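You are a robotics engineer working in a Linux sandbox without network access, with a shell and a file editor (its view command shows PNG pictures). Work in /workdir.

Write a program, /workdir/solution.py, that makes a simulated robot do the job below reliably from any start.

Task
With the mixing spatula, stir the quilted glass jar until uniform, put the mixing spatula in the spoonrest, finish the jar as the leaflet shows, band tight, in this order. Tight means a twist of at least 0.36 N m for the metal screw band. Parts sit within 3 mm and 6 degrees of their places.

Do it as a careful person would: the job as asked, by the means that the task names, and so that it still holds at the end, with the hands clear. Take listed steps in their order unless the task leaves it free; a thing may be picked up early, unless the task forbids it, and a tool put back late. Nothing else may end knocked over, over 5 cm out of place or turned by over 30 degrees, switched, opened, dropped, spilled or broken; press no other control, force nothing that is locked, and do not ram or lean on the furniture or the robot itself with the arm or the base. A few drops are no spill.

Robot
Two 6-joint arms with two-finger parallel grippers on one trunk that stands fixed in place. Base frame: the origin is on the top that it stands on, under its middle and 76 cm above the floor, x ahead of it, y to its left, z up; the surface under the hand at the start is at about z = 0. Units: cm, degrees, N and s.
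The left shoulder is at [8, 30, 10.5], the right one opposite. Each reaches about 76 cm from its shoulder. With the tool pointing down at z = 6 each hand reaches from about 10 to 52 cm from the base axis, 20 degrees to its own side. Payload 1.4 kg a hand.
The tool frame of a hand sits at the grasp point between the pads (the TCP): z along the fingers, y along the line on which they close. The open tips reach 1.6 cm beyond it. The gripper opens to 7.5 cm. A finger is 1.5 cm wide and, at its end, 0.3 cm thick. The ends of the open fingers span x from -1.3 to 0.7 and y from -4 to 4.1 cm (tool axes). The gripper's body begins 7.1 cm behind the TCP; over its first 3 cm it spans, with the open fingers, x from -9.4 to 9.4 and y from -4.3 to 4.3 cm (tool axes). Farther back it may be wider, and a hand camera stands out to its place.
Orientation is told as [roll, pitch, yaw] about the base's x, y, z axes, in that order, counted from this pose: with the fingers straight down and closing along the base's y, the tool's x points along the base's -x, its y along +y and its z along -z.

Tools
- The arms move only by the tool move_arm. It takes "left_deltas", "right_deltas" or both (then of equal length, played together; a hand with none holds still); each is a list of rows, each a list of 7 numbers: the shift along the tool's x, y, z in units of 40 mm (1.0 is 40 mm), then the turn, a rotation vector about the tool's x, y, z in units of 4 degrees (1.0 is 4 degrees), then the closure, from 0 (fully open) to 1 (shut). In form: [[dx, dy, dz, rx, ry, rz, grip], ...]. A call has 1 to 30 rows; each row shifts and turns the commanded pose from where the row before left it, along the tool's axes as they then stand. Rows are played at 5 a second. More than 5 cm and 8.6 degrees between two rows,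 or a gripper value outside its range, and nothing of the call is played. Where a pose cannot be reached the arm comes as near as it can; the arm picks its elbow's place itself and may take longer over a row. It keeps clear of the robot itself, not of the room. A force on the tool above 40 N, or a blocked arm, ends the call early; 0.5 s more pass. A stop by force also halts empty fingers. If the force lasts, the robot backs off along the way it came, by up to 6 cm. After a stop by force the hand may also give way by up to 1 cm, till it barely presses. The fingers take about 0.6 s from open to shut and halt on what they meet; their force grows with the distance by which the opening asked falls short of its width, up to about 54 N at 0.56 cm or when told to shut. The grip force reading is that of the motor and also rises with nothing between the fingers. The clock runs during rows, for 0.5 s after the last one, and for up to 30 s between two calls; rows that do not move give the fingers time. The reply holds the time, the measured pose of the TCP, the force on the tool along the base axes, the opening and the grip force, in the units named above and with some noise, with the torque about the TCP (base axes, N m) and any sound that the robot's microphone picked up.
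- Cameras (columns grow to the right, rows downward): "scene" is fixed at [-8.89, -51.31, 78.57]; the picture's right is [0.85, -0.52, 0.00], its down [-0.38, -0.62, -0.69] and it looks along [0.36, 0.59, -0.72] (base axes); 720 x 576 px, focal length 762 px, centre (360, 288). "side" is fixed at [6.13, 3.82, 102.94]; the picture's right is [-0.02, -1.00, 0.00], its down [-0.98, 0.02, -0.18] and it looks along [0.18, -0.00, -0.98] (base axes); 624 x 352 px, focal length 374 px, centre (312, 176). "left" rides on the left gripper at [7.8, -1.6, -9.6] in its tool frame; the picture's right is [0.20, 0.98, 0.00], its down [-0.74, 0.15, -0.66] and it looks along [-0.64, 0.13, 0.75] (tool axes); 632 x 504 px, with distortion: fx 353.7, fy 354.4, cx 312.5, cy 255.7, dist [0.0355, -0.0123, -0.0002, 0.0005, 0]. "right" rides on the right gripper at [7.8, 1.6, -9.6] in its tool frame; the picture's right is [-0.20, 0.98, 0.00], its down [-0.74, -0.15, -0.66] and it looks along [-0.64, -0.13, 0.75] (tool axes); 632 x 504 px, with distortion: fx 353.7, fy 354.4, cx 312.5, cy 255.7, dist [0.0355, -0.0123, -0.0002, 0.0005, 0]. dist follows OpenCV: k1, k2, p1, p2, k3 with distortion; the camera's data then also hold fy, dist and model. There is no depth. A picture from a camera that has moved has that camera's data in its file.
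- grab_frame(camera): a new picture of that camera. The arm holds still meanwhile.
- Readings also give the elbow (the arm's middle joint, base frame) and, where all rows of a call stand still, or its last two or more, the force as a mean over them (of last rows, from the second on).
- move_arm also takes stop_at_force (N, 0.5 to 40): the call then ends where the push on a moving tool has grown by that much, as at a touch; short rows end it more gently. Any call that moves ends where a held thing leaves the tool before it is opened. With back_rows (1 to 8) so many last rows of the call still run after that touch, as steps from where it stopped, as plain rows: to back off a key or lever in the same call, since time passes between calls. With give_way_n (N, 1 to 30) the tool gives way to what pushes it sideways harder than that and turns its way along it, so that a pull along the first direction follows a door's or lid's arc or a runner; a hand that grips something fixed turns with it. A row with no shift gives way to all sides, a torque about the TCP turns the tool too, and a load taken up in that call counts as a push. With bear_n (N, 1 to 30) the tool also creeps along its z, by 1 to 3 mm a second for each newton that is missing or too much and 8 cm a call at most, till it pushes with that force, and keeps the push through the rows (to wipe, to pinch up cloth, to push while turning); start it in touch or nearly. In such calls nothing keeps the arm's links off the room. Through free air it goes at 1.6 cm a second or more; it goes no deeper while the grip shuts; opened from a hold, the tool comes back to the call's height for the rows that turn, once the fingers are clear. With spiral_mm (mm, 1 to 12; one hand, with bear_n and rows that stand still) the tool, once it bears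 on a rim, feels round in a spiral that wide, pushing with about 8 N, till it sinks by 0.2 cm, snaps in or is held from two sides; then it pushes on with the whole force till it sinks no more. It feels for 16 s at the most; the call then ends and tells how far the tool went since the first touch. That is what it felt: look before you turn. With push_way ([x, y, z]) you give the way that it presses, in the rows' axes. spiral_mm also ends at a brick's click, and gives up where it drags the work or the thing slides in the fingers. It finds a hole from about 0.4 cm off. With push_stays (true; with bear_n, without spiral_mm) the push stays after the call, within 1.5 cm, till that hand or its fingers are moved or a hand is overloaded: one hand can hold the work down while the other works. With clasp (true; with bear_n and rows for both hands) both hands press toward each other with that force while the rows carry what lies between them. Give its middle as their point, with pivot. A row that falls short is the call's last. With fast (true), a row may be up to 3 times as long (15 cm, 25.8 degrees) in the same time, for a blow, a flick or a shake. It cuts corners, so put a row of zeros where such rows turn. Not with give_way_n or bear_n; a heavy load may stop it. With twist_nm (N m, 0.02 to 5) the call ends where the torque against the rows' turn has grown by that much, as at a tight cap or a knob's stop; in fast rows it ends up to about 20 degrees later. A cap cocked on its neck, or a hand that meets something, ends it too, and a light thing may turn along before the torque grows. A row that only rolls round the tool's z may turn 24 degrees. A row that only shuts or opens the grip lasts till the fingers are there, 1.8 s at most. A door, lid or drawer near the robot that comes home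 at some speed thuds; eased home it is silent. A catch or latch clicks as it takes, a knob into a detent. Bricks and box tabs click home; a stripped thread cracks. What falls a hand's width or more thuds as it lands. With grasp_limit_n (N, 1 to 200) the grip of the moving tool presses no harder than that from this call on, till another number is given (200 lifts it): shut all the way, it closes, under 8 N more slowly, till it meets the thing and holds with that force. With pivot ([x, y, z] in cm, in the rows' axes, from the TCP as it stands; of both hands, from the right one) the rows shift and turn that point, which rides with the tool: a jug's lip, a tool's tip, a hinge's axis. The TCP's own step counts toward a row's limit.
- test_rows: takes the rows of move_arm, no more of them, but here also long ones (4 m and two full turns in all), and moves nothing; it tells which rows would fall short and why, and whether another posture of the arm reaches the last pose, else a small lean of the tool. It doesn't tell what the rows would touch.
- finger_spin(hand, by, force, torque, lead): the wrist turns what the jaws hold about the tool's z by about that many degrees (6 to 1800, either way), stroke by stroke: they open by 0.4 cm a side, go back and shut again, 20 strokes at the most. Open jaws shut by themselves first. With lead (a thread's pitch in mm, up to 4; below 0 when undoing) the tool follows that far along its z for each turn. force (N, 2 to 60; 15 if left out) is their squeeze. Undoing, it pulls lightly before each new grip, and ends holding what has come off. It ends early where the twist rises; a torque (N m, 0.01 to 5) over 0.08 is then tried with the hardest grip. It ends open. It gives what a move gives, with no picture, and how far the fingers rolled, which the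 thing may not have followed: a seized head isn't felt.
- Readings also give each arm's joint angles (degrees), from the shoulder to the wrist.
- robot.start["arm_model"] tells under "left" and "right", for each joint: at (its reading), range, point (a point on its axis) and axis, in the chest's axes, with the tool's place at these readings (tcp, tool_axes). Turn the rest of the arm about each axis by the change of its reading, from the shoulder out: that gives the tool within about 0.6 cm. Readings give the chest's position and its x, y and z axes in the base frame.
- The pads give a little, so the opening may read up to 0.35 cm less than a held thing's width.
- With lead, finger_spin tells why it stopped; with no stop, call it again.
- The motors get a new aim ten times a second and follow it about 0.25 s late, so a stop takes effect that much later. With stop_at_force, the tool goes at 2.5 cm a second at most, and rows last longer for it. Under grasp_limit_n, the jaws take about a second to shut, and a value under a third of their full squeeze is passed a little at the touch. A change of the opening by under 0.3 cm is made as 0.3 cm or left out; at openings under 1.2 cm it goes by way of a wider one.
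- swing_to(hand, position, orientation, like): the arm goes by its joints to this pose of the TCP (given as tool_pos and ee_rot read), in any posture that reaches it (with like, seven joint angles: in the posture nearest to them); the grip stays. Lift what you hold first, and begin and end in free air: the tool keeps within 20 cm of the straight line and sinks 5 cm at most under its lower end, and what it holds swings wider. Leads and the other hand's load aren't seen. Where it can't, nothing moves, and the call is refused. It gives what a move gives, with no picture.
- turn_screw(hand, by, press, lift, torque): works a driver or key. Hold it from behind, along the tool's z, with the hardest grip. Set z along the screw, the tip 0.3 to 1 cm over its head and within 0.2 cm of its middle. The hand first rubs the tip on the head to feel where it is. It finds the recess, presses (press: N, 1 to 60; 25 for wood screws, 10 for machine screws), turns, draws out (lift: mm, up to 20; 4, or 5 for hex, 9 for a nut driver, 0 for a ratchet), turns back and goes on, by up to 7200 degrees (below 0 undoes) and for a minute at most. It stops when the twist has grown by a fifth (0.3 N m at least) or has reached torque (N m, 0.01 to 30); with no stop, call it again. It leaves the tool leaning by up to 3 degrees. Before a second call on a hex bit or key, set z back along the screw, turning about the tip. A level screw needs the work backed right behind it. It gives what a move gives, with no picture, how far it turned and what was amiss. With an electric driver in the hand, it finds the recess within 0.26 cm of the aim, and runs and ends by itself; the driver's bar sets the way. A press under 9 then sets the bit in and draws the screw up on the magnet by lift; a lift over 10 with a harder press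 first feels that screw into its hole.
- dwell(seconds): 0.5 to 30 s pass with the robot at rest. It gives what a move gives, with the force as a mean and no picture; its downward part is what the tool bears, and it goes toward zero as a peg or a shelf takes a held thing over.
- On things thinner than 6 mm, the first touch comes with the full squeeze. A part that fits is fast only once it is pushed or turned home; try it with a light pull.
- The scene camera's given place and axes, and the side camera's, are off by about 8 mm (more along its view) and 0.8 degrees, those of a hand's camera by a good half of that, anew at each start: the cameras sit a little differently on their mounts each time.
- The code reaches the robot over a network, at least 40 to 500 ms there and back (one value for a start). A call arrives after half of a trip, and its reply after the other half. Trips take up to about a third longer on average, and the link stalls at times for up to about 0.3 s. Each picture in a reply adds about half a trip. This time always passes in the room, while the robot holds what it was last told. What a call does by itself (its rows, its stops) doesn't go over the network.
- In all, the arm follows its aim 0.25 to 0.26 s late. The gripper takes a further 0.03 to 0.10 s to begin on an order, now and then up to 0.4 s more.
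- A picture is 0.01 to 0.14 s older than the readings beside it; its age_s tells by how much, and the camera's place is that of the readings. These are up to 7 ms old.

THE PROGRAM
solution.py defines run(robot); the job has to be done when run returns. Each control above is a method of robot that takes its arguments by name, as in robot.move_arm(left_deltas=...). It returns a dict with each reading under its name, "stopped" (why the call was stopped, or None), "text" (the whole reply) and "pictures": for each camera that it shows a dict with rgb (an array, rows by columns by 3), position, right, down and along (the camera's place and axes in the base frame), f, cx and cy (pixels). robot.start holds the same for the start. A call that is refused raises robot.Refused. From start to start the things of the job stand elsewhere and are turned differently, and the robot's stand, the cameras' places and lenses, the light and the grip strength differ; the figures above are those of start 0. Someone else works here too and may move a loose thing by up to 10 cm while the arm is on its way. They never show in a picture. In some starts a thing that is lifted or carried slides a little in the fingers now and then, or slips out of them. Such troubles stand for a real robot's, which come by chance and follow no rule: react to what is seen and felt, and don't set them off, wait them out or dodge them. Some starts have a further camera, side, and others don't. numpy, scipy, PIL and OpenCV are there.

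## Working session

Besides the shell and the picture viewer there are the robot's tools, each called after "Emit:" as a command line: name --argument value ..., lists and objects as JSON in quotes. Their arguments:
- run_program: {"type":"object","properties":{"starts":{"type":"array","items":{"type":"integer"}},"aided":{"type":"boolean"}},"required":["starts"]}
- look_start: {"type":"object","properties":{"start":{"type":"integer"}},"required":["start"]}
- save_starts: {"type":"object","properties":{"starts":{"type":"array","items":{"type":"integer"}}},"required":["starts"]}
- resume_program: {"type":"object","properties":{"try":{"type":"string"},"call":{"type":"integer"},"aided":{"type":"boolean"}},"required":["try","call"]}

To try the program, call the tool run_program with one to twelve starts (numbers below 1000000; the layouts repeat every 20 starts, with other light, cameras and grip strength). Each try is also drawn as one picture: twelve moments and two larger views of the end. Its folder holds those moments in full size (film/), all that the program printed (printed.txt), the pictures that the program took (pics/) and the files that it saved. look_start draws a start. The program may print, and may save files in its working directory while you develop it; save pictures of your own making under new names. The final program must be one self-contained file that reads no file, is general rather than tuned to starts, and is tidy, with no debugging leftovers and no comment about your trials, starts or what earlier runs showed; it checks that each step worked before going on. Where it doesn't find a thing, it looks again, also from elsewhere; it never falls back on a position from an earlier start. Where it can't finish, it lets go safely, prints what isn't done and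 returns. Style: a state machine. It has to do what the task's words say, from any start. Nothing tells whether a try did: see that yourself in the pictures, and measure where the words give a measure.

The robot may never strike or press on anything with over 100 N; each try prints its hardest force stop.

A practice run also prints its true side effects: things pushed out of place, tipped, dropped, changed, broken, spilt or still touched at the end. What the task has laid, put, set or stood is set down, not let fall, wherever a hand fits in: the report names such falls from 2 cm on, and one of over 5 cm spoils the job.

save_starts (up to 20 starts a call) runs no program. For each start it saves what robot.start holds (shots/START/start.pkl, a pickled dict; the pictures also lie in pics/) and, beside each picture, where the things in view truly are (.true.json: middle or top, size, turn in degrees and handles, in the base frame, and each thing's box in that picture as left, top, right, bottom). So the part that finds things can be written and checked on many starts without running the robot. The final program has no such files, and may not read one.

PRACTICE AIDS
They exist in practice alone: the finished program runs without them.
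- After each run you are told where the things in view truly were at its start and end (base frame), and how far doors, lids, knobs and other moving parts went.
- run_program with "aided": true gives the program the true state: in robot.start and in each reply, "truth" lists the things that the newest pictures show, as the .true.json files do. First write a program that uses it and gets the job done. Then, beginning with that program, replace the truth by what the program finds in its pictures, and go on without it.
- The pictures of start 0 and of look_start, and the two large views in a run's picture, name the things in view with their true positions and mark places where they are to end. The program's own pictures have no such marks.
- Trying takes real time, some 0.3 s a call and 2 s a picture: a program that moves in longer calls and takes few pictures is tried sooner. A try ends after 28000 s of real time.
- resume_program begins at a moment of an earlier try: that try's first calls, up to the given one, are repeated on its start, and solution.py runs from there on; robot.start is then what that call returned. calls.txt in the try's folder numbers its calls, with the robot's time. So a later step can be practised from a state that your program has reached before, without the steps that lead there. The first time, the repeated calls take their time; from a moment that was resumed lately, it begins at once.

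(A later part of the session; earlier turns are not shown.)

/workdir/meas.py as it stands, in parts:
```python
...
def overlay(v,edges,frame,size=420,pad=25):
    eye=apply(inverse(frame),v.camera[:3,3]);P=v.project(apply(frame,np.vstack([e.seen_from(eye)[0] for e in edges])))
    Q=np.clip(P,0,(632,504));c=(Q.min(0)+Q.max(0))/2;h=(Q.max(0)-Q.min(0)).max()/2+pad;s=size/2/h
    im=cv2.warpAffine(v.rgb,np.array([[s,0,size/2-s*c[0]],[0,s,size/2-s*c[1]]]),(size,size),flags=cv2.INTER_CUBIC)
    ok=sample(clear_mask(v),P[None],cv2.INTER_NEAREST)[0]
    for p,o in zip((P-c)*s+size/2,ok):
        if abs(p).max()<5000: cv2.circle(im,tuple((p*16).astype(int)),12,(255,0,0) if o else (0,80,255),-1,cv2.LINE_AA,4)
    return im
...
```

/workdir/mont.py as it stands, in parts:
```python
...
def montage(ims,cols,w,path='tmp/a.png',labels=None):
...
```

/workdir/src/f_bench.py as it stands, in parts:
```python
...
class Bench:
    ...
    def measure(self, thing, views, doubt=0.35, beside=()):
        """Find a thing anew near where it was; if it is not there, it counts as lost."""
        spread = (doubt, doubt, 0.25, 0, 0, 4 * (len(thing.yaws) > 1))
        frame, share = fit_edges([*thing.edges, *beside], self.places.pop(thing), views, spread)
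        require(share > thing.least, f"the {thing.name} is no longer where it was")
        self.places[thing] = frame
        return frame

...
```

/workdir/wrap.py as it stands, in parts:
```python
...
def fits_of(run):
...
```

View /workdir/tmp/a.png

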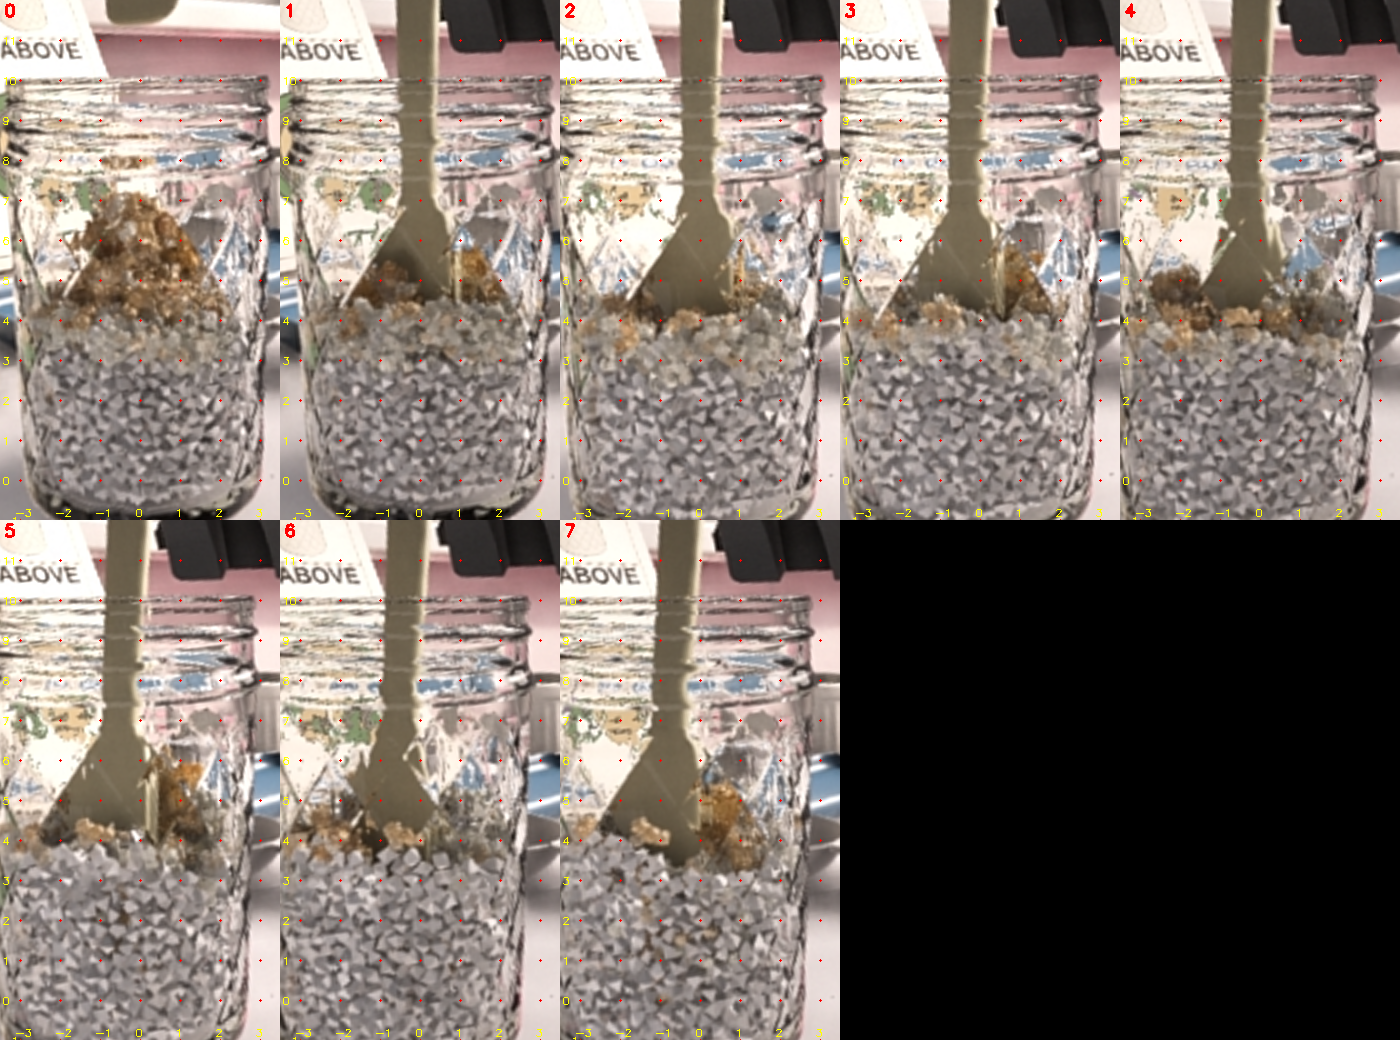

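```bash
cd /workdir
python - <<'E'
from wrap import *
fits,V=fits_of('049_start5');ims=[]
for k in (87,93,95,47,51,70):
    f=fits[k];ims+=[overlay(V[n],f['edges'],f['F'],320,45 if k>80 else 25) for n in f['views'][:2]]
fits,V=fits_of('049_start0')
for k,f in enumerate(fits):
    if f['name']=='vial' and f['by']!='find': print(k,f['by'],f['F'][:3,3],f['q'].round(2),f['truth']['centre'])
for f in (fits[-3],fits[-1],fits[43]): ims+=[overlay(V[n],f['edges'],f['F'],320,45) for n in f['views'][:2]]
montage(ims,4,320)
E
```

```text
78 measure [47.1  18.62  0.23] 0.66 [47.3, 18.2, 3.6]
79 measure [47.17 18.61  0.08] 0.67 [47.3, 18.2, 3.6]
82 measure_held [30.92  9.32 11.88] 0.59 [31.1, 9.1, 14.8]
85 measure_held [31.09  9.34 11.1 ] 0.59 [31.2, 9.0, 14.0]
88 measure_held [31.08  9.44 10.84] 0.61 [31.3, 9.1, 13.7]
90 measure [31.45  9.55  6.8 ] 0.75 [31.6, 9.3, 9.8]
```

View /workdir/tmp/a.png

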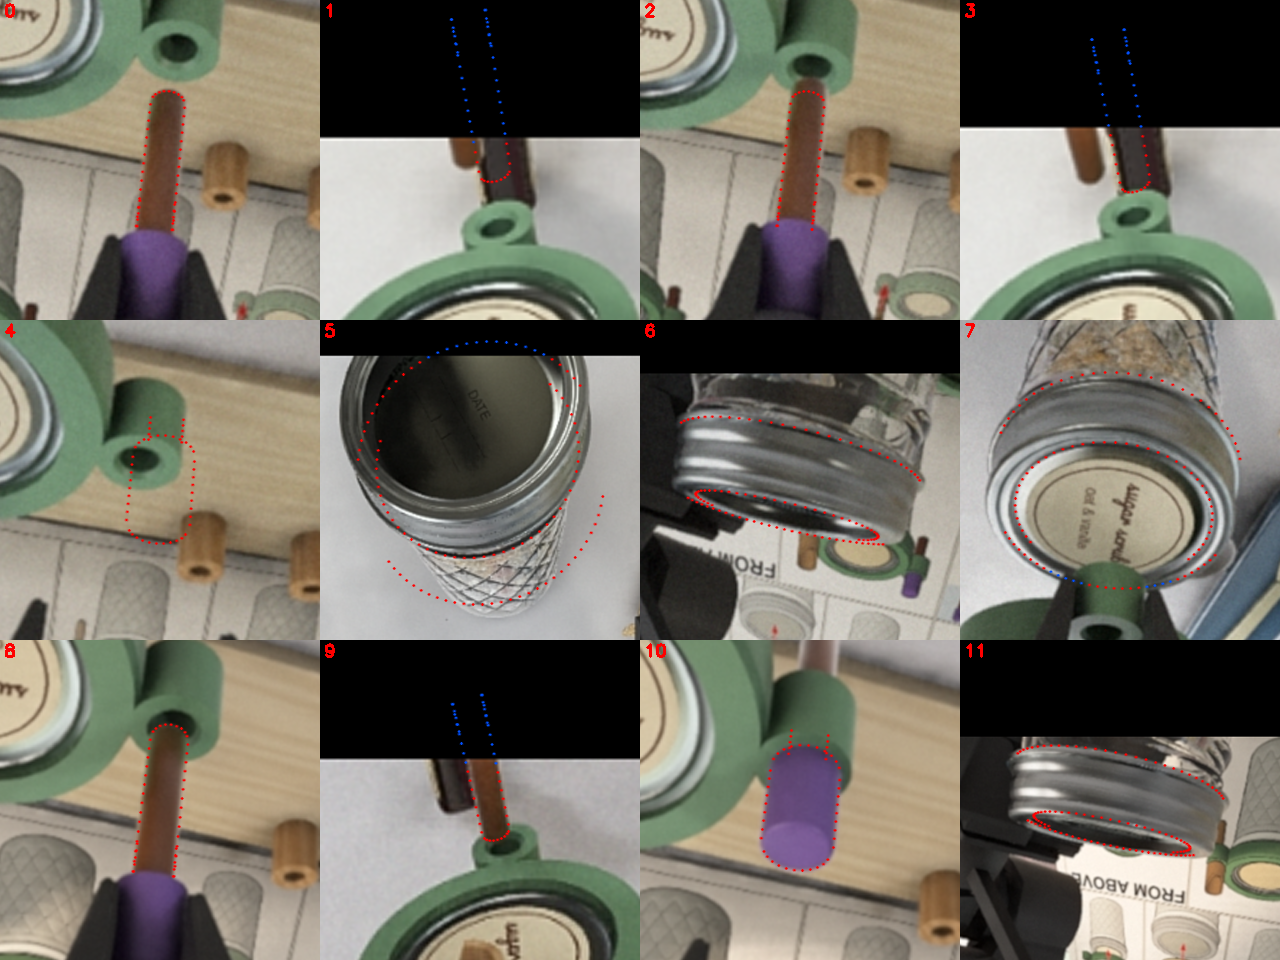

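```bash
cd /workdir && ls && wc -l src/*.py && cat src/a_geom.py src/b_arm.py
```

```text
__pycache__
design.py
dev.py
dry.py
dry2.py
ed.py
fit2.py
fitkin.py
hands.py
kin.py
lab.py
lab2.py
lablab.py
last.sh
meas.py
mixlab.py
mont.py
peel.py
pics
pl.sh
runs
sfm.py
shots
solution.py
src
start0
stirlab.py
t.py
t_calib.py
tfind.py
tips.py
tmp
truth.py
wrap.py
  105 src/a_geom.py
  414 src/b_arm.py
  107 src/c_calib.py
  258 src/d_vision.py
  172 src/e_things.py
  152 src/f_bench.py
   98 src/g_take.py
  112 src/h_stir.py
  119 src/i_close.py
  152 src/j_dress.py
   71 src/k_machine.py
 1760 total
"""Stir a sugar scrub, then close and dress its jar as the leaflet shows.

Units are cm, degrees, N and N m. A pose is a 4 x 4 matrix in the base frame.
"""
import itertools

import cv2
import numpy as np
from scipy import ndimage
from scipy.optimize import least_squares
from scipy.spatial.transform import Rotation

X, Y, Z = np.eye(3)
DOWN = np.diag([-1.0, 1.0, -1.0])


class StepFailed(Exception):
    """A step did not work; the state machine may try it again."""


def require(condition, complaint):
    if not condition:
        raise StepFailed(complaint)


# ---------------------------------------------------------------- geometry

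def unit(v):
    v = np.asarray(v, float)
    return v / np.maximum(np.linalg.norm(v, axis=-1, keepdims=True), 1e-12)


def turn(vector):
    """Rotation matrix of a rotation vector."""
    return cv2.Rodrigues(np.radians(np.asarray(vector, float)))[0]


def turn_vector(matrix):
    return Rotation.from_matrix(matrix[:3, :3]).as_rotvec(degrees=True)


def pose(position=(0, 0, 0), rotation=np.eye(3)):
    result = np.eye(4)
    result[:3, :3], result[:3, 3] = rotation, position
    return result


def inverse(frame):
    return pose(-frame[:3, :3].T @ frame[:3, 3], frame[:3, :3].T)


def apply(frame, points):
    return np.asarray(points, float) @ frame[:3, :3].T + frame[:3, 3]


def shifted(frame, shift):
    return pose(frame[:3, 3] + shift, frame[:3, :3])


def level(position, yaw=0.0):
    """Pose of a thing that stands upright."""
    return pose(position, turn(yaw * Z))


def hand_turn(yaw, lean=0.0):
    """Tool rotation: fingers down, leant forward by lean, then turned by yaw."""
    return turn(yaw * Z) @ turn(-lean * Y) @ DOWN


def heading(v):
    return np.degrees(np.arctan2(v[1], v[0]))


def direction(yaw):
    return turn(yaw * Z) @ X


def wrap(angle):
    return (angle + 180) % 360 - 180


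def tilt_of(frame):
    return np.degrees(np.arccos(np.clip(frame[2, 2], -1, 1)))


def yaw_of(frame):
    return heading(frame[:3, 0])


def apart(a, b):
    """Level distance between two poses."""
    return np.linalg.norm(a[:2, 3] - b[:2, 3])


def gap(a, b):
    """Distance and angle between two poses."""
    return (np.linalg.norm(a[:3, 3] - b[:3, 3]),
            np.linalg.norm(turn_vector(a[:3, :3].T @ b[:3, :3])))


def blend(a, b, share):
    twist = turn_vector(a[:3, :3].T @ b[:3, :3])
    return pose(a[:3, 3] + share * (b[:3, 3] - a[:3, 3]), a[:3, :3] @ turn(share * twist))


# ---------------------------------------------------------------- the robot

JOINTS = [0, 1, 3, 4, 5, 6]          # the readings also list a joint that cannot move
FULL_OPENING = 7.5
FRICTION = np.array([0.28, 0.62, 0.42, 0.42, 0.48, 0.45])   # how far a joint trails its aim
FLEX = np.array([0, 0.04, 0.04, 0.45, 0.6, 0.6])            # sag per N m of weight
PLAY = np.array([0.13, 0.025, 0.01, 0.01, 0.03, 0.035])     # slack behind each motor
STIFFNESS = np.array([80, 80, 80, 10, 10, 10])              # N m per radian
SWIVEL, SHOULDER, WRIST = np.array([[1, 0, 0, 0, 0, 0], [0, 1, 0, 0, 0, 0], [0, 0, 0, 1, 1, 1]])
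LINK_MASSES = np.array([0, 1.4, 1.0, 0.46, 0.35, 0.6])
HAND_CENTRE = (-3.4, 0, -10)
TIP = 1.55 * Z                       # the point between the fingers' ends
FINGERTIPS = np.array([[0.4, -4.0, 1.64], [0.4, 4.0, 1.64]])
FINGER = np.array([[0.7, 0, 1.6], [-0.6, 0, 1.5], [-4.5, 0, -4.1], [-9, 0, -6.5], [1.2, 0, -5.7],
                   [0.7, 0.35, 1.6], [0.9, 0.9, -1.0], [1.4, 2.8, -5.7], [1.4, 2.8, -7.2]])
PALM = np.array(list(itertools.product((-10.3, -6, -2, 1.5), (-4.3, 0, 4.3), (-7, -8.7))))
CAMERA_BODY = np.array(list(itertools.product((-1.4, 1.4), (-1.4, 1.4), (-2.6, 0.2))))
HEADROOM = 12.0                      # hands travel above this height
MAST_ROOM = 7.0                      # and this far from the robot's own mast
PARKED = np.array([0, -20, 105, 70, 90, 0.0])


class Chain:
    """Kinematics of one arm."""

    def __init__(self, start, side):
        model = start["arm_model"][side]
        chest = pose(start["chest position"], np.array(start["chest axes"]).T)
        self.home = np.array(model["at"])[JOINTS]
        self.low, self.high = np.array(model["range"])[JOINTS].T
        self.points = apply(chest, np.array(model["point"])[JOINTS])
        self.axes = unit(np.array(model["axis"])[JOINTS] @ chest[:3, :3].T)
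        axes = Rotation.from_matrix(chest[:3, :3] @ np.array(model["tool_axes"]).T).as_matrix()
        self.tool = pose(apply(chest, model["tcp"]), axes)

    def frames(self, joints):
        """Tool pose, and a point on and the direction of each joint's axis."""
        rotation, shift = np.eye(3), np.zeros(3)
        points, axes = [], []
        for point, axis, angle in zip(self.points, self.axes, joints - self.home):
            points.append(rotation @ point + shift)
            axes.append(rotation @ axis)
            rotation = rotation @ turn(axis * angle)
            shift = points[-1] - rotation @ point
        return pose(shift, rotation) @ self.tool, np.array(points), np.array(axes)

    def forward(self, joints):
        return self.frames(joints)[0]

    def solve(self, goal, seed):
        """Joint angles near seed for a tool pose, whatever their limits, or None."""
        joints = np.array(seed, float)
        for _ in range(60):
            tool, points, axes = self.frames(joints)
            twist = cv2.Rodrigues(goal[:3, :3] @ tool[:3, :3].T)[0].ravel()
            error = np.r_[goal[:3, 3] - tool[:3, 3], 15 * twist]
            if np.linalg.norm(error) < 1e-3:
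                return joints
            jacobian = np.vstack([np.cross(axes, tool[:3, 3] - points).T, 15 * axes.T])
            step = np.degrees(np.linalg.solve(jacobian.T @ jacobian + 0.1 * np.eye(6),
                                              jacobian.T @ error))
            joints += step * min(1, 20 / np.abs(step).max())
        return None

    def margin(self, joints):
        """Distance to the nearest joint limit."""
        if joints is None:
            return -np.inf
        return np.minimum(joints - self.low, self.high - joints).min()

    def sag(self, joints):
        """How far the links' weight bends each joint beyond its reading."""
        tool, points, axes = self.frames(joints)
        centres = np.vstack([(points[:4] + points[1:5]) / 2, points[5], apply(tool, HAND_CENTRE)])
        weights = np.outer(LINK_MASSES, -0.0981 * Z)
        torques = [np.cross(centres[j:] - points[j], weights[j:]).sum(0) @ axes[j]
                   for j in range(6)]
        return FLEX * torques


class View:
    """A picture with the pose of its camera."""

    def __init__(self, picture, camera):
        self.rgb = np.ascontiguousarray(picture["rgb"], np.uint8)
        self.grey = cv2.cvtColor(self.rgb, cv2.COLOR_RGB2GRAY)
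        self.focal = np.array([picture["f"], picture.get("fy", picture["f"])], float)
        self.centre = np.array([picture["cx"], picture["cy"]], float)
        self.distortion = np.array(picture.get("dist", np.zeros(5)), float)
        self.camera = camera
        self.joints = self.tool = self.opening = None

    def project(self, points):
        local = apply(inverse(self.camera), points)
        xy = np.clip(local[..., :2] / np.maximum(local[..., 2:], 0.01), -30, 30)
        r2 = np.minimum((xy * xy).sum(-1, keepdims=True), 2)
        k1, k2 = self.distortion[:2]
        return xy * (1 + k1 * r2 + k2 * r2 * r2) * self.focal + self.centre

    def local_rays(self, pixels):
        """Unit directions of pixels in the camera's own axes."""
        raw = (np.asarray(pixels, float).reshape(-1, 1, 2) - self.centre) / self.focal
        xy = cv2.undistortPoints(raw, np.eye(3), self.distortion).reshape(-1, 2)
        return unit(np.c_[xy, np.ones(len(xy))])


def stated_camera(picture):
    axes = np.array([picture["right"], picture["down"], picture["along"]], float).T
    return pose(picture["position"], Rotation.from_matrix(axes).as_matrix())


def tips_at(position, rotation):
    """The tool pose with the fingers' ends at a position."""
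    return pose(position, rotation) @ pose(-TIP)


class Arm:
    """One arm, steered in true (calibrated) poses, with its joints' friction fed forward."""

    def __init__(self, rig, side):
        start = rig.robot.start
        self.rig, self.side = rig, side
        self.chain = Chain(start, side)
        self.base = self.chain.points[0]
        self.stated_mount = inverse(self.chain.tool) @ stated_camera(start["pictures"][side])
        self.mount, self.offsets, self.support = self.stated_mount, np.zeros(6), 0
        self.joints = self.goal = self.chain.home      # read and wanted joint angles
        self.lead = np.zeros(6)                        # the motors' aim is goal + lead
        self.slack = np.zeros(6)
        self.aim = None                                # the commanded pose, where known
        self.push, self.push_point = 0.0, TIP          # a downward push, and where it acts
        self.closure = 0.0
        self.held, self.hold = None, np.eye(4)         # what it grips, and its pose in the hand
        self.askew = False                             # whether that needs a new grip
        self.note(start)

    def note(self, reply):
        """Take in the readings of a reply."""
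        def reading(name):
            return np.array(reply[f"{self.side}_{name}"], float)

        rotation = Rotation.from_euler("xyz", reading("ee_rot"), degrees=True).as_matrix() @ DOWN
        coarse = reading("joint angles")[JOINTS]
        fine = self.chain.solve(pose(reading("tool_pos"), rotation), coarse)
        joints = coarse if fine is None else fine
        self.slack = np.clip(self.slack + joints - self.joints, -PLAY, PLAY)
        self.joints = joints
        self.force = reading("mean force" if f"{self.side}_mean force" in reply else "wrist_force")
        self.torque = reading("wrist_torque")
        self.opening = float(reading("grip_width"))

    def true_pose(self, joints):
        return self.chain.forward(joints + self.chain.sag(joints) + self.offsets)

    @property
    def pose(self):
        return self.true_pose(self.joints - self.slack)

    @property
    def target(self):
        return self.true_pose(self.goal)

    def joints_for(self, tool, seed=None):
        """Readings at which the hand truly has this pose, or None."""
        if seed is None:
            swivel = heading(tool[:3, 3] - self.base) * self.chain.axes[0, 2]
            seed = np.array([swivel, 15, 90, 55, 90, 0])
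        joints = self.chain.solve(tool, seed + self.offsets)
        if joints is None:
            return None
        joints[5] = wrap(joints[5])
        return joints - self.offsets - self.chain.sag(joints)

    def posture(self, tool, seed=None):
        """Readings for a pose; where the wrist cannot bend so far, the hand leans a little."""
        axis = np.cross(direction(self.bearing_of(tool)), Z)
        for lean in np.arange(0, 15, 0.5):
            joints = self.joints_for(tips_at(apply(tool, TIP), turn(lean * axis) @ tool[:3, :3]), seed)
            if joints is not None and joints[3] < self.chain.high[3] - 1:
                break
        require(self.chain.margin(joints) >= 0,
                f"the {self.side} hand cannot reach {tool[:3, 3].round(1)}")
        return joints

    def bearing_of(self, frame):
        return heading(frame[:3, 3] - self.base)

    def margin(self, *tools):
        """Least room to a joint limit over a run of poses."""
        least, joints = np.inf, None
        for tool in tools:
            joints = self.joints_for(tool, joints)
            least = min(least, self.chain.margin(joints))
        return least

    def may_go(self, *tools):
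        """Whether the robot lets the hand through these poses; it keeps it off its own body."""
        if self.aim is None:
            self.play([], still=1)
        aims = [self.aim] + [self.chain.forward(self.joints_for(tool)) for tool in tools]
        steps = [inverse(a) @ b for a, b in zip(aims, aims[1:])]
        rows = [np.r_[step[:3, 3] / 4, turn_vector(step) / 4, self.closure].tolist() for step in steps]
        reply = self.rig.robot.test_rows(**{f"{self.side}_deltas": rows})
        return "robot's body" not in reply["text"]

    def anchor(self):
        """Give the motors an aim that is known again: where the arm stands."""
        joints = np.clip(self.joints, self.chain.low + 1, self.chain.high - 1)
        tool = self.chain.forward(joints)
        angles = Rotation.from_matrix(tool[:3, :3] @ DOWN).as_euler("xyz", degrees=True)
        try:
            self.rig.call("swing_to", hand=self.side, position=tool[:3, 3].tolist(),
                          orientation=angles.tolist(), like=np.insert(joints, 2, 0).tolist())
            self.aim = tool
        except self.rig.robot.Refused:
            self.aim = None
        self.goal, self.lead, self.push = joints, np.zeros(6), 0.0

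    def play(self, path, still=0, **options):
        """Run through joint angles, one row each, then stand for some rows."""
        if self.aim is None:
            self.anchor()
        if self.aim is None:
            self.aim = self.chain.forward(self.goal)
        path = list(path) + [path[-1] if len(path) else self.goal] * still
        for first in range(0, len(path), 30):
            rows = []
            for goal in path[first:first + 30]:
                lead = self.lead + 5 * (goal - self.goal)
                reach = FRICTION + PLAY
                lead = np.clip(lead, np.minimum(self.lead, -reach), np.maximum(self.lead, reach))
                self.slack = np.clip(self.slack + goal - self.goal, -PLAY, PLAY)
                self.joints = self.joints + goal - self.goal
                rows.append(self.row(goal, lead))
            self.send(rows, **options)

    def row(self, goal, lead):
        """The row to a new aim. The robot rounds rows, so the rest is carried over."""
        torques = self.levers(goal, self.push_point) @ Z * -self.push / 100
        aim = np.clip(goal + lead + np.degrees(torques / STIFFNESS),
                      self.chain.low + 0.3, self.chain.high - 0.3)
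        self.goal, self.lead = goal, lead
        step = inverse(self.aim) @ self.chain.forward(aim)
        shift, twist = step[:3, 3].round(2), turn_vector(step).round(2)
        self.aim = self.aim @ pose(shift, turn(twist))
        return [*(shift / 4).tolist(), *(twist / 4).tolist(), self.closure]

    def send(self, rows, **options):
        try:
            reply = self.rig.call("move_arm", **{f"{self.side}_deltas": rows}, **options)
        except self.rig.robot.Refused as refusal:
            self.anchor()
            raise StepFailed(f"a move of the {self.side} arm was refused: {refusal}")
        stopped = reply["stopped"] or any("out of reach" in key for key in reply)
        if stopped:
            self.anchor()
        if self.held and self.opening < 0.4 * self.held.width:
            lost, self.held = self.held, None
            raise StepFailed(f"the {lost.name} slipped out of the hand")
        require(not stopped, f"the {self.side} arm stopped: {reply['stopped'] or 'out of reach'}")

    def swing(self, *postures, pace=1.0, still=0):
        """Go through postures on straight lines in joint space."""
        path, last = [], self.goal
        for posture in np.array(postures, float):
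            samples = [self.chain.forward(q) for q in np.linspace(last, posture, 9)]
            length, angle = 8 * np.max([gap(a, b) for a, b in zip(samples, samples[1:])], 0)
            count = int(max(length / 2.8, angle / 6, np.abs(posture - last).max() / 8) / pace) + 1
            path += list(np.linspace(last, posture, count + 1)[1:])
            last = posture
        self.play(path, still)

    def outline(self, opening):
        """Points on the surface of the hand, in the tool's frame."""
        finger = FINGER + Y * opening / 2
        finger = np.array([(a + b) / 2 for a, b in itertools.combinations_with_replacement(finger, 2)])
        return np.vstack([finger, finger * (1, -1, 1), PALM, apply(self.mount, CAMERA_BODY)])

    def raised(self, joints):
        """A posture nearby in which the hand and its load are clear of all that stands."""
        points = self.outline(FULL_OPENING * (1 - self.closure))
        if self.held:
            points = np.vstack([points, apply(self.hold, self.held.corners())])
        for _ in range(40):
            tool = self.true_pose(joints)
            x, y, z = apply(tool, points).T
            low, close = z.min() < HEADROOM, np.hypot(x, y).min() < MAST_ROOM
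            if not (low or close):
                break
            moved = self.joints_for(shifted(tool, 0.6 * (Z if low else X)), joints)
            joints = moved if self.chain.margin(moved) > 2 else joints - (SHOULDER if low else SWIVEL)
        return joints

    def travel(self, posture, still=1):
        """Go to a posture over all that stands on the table."""
        way = [self.raised(joints) for joints in np.linspace(self.goal, posture, 10)]
        self.swing(*way, posture, still=still)

    def follow(self, tools, still=0):
        """Run through tool poses, one row each."""
        path = [self.goal]
        for tool in tools:
            path.append(self.posture(tool, path[-1]))
        self.play(path[1:], still)

    def move(self, *tools, speed=10.0, still=0):
        """Go through tool poses on straight lines, at speed cm a second."""
        path, last = [], self.target
        for tool in tools:
            length, angle = gap(last, tool)
            count = int(max(5 * length / speed, angle / min(6, 2 + speed / 2))) + 1
            path += [blend(last, tool, (k + 1) / count) for k in range(count)]
            last = tool
        self.follow(path, still)

    def shift(self, by, speed=6.0, still=0):
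        self.move(shifted(self.target, by), speed=speed, still=still)

    def settle(self, tool, point=TIP, within=0.05, tries=8):
        """Bring a point of the tool exactly over its place at the given pose.

        Only the wrist moves. It backs off and comes again each time, since a
        sticking joint does not follow a small change of its aim.
        """
        wanted, overshoot = apply(tool, point), np.zeros(6)
        for count in range(tries):
            error = (wanted - apply(self.pose, point))[:2]
            if np.linalg.norm(error) < within * (1 + count / 12):
                break
            levers = np.radians(self.levers(self.joints, point))[3:, :2]
            change = np.linalg.solve(levers @ levers.T + 0.002 * np.eye(3), levers @ error)
            goal = self.joints + np.r_[0, 0, 0, np.clip(change, -2, 2)]
            back, forth = -WRIST * (FRICTION + 0.6), WRIST * (0.8 * FRICTION - overshoot)
            self.send([self.row(goal, lead) for lead in (back, back, forth)])
            overshoot += (self.joints - goal) / (count + 2)
        self.goal, self.lead = self.joints, self.goal + self.lead - self.joints

    def dip(self, depth, point=TIP):
        """Lower a point of the tool by the shoulder alone; the other joints stay stuck."""
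        angle = -depth / np.radians(self.levers(self.joints, point))[1, 2]
        goals = np.linspace(self.joints, self.joints + SHOULDER * angle, int(depth / 0.2) + 3)
        self.send([self.row(goal, SHOULDER * FRICTION) for goal in [*goals, goals[-1], goals[-1]]])
        self.goal = self.joints

    def land(self, tool, height, point=TIP, within=0.07):
        """Come down exactly on a pose from a height over it; tells how much too high it ends."""
        joints = self.posture(tool, self.goal)
        above = self.true_pose(joints + SHOULDER * height / np.radians(self.levers(joints, point))[1, 2])
        self.move(above, speed=4)
        self.settle(above, point, within)
        self.dip(max(0, apply(self.pose, point)[2] - apply(tool, point)[2]), point)
        return apply(self.pose, point)[2] - apply(tool, point)[2]

    def press(self, force, point=TIP):
        """Bear straight down on what a point of the tool touches."""
        self.push_point = point
        rows = []
        for self.push in np.linspace(self.push, force, int(abs(force - self.push) / 4) + 2):
            rows.append(self.row(self.goal, self.lead))
        self.send(rows + [self.row(self.goal, self.lead) for _ in range(3)])

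    def levers(self, joints, point):
        """How a point of the tool moves for a radian of each joint."""
        tool, points, axes = self.chain.frames(joints + self.offsets)
        return np.cross(axes, apply(tool, point) - points)

    def preset(self, width=FULL_OPENING):
        """Give the fingers an opening during the next move."""
        self.closure, self.held = float(np.clip(1 - width / FULL_OPENING, 0, 1)), None

    def open(self, width=FULL_OPENING):
        self.preset(width)
        self.play([], still=2)

    def shut(self, force):
        self.closure = 1.0
        self.play([], still=4, grasp_limit_n=force)

    def one_sided(self, widths, finger, **options):
        """Run through openings while the finger on that side (1 or -1) stays where it is."""
        start, rows = self.target @ pose(finger * Y * FULL_OPENING * (1 - self.closure) / 2), []
        for width in widths:
            self.preset(width)
            goal = self.posture(start @ pose(-finger * Y * width / 2), self.goal)
            rows.append(self.row(goal, np.clip(self.lead + 5 * (goal - self.goal), -FRICTION, FRICTION)))
        self.send(rows, **options)

    def look(self):
        picture = self.rig.robot.grab_frame(camera=self.side)["pictures"][self.side]
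        view = View(picture, self.pose @ self.mount)
        view.tool, view.opening = self.pose, self.opening
        view.joints = self.joints - self.slack + self.chain.sag(self.joints)
        return view


class Rig:
    """The robot with its two arms."""

    def __init__(self, robot):
        self.robot = robot
        self.left, self.right = Arm(self, "left"), Arm(self, "right")

    def call(self, name, **arguments):
        reply = getattr(self.robot, name)(**arguments)
        self.left.note(reply)
        self.right.note(reply)
        return reply

    def feel(self):
        """Take force readings at rest."""
        self.call("dwell", seconds=0.6)
```

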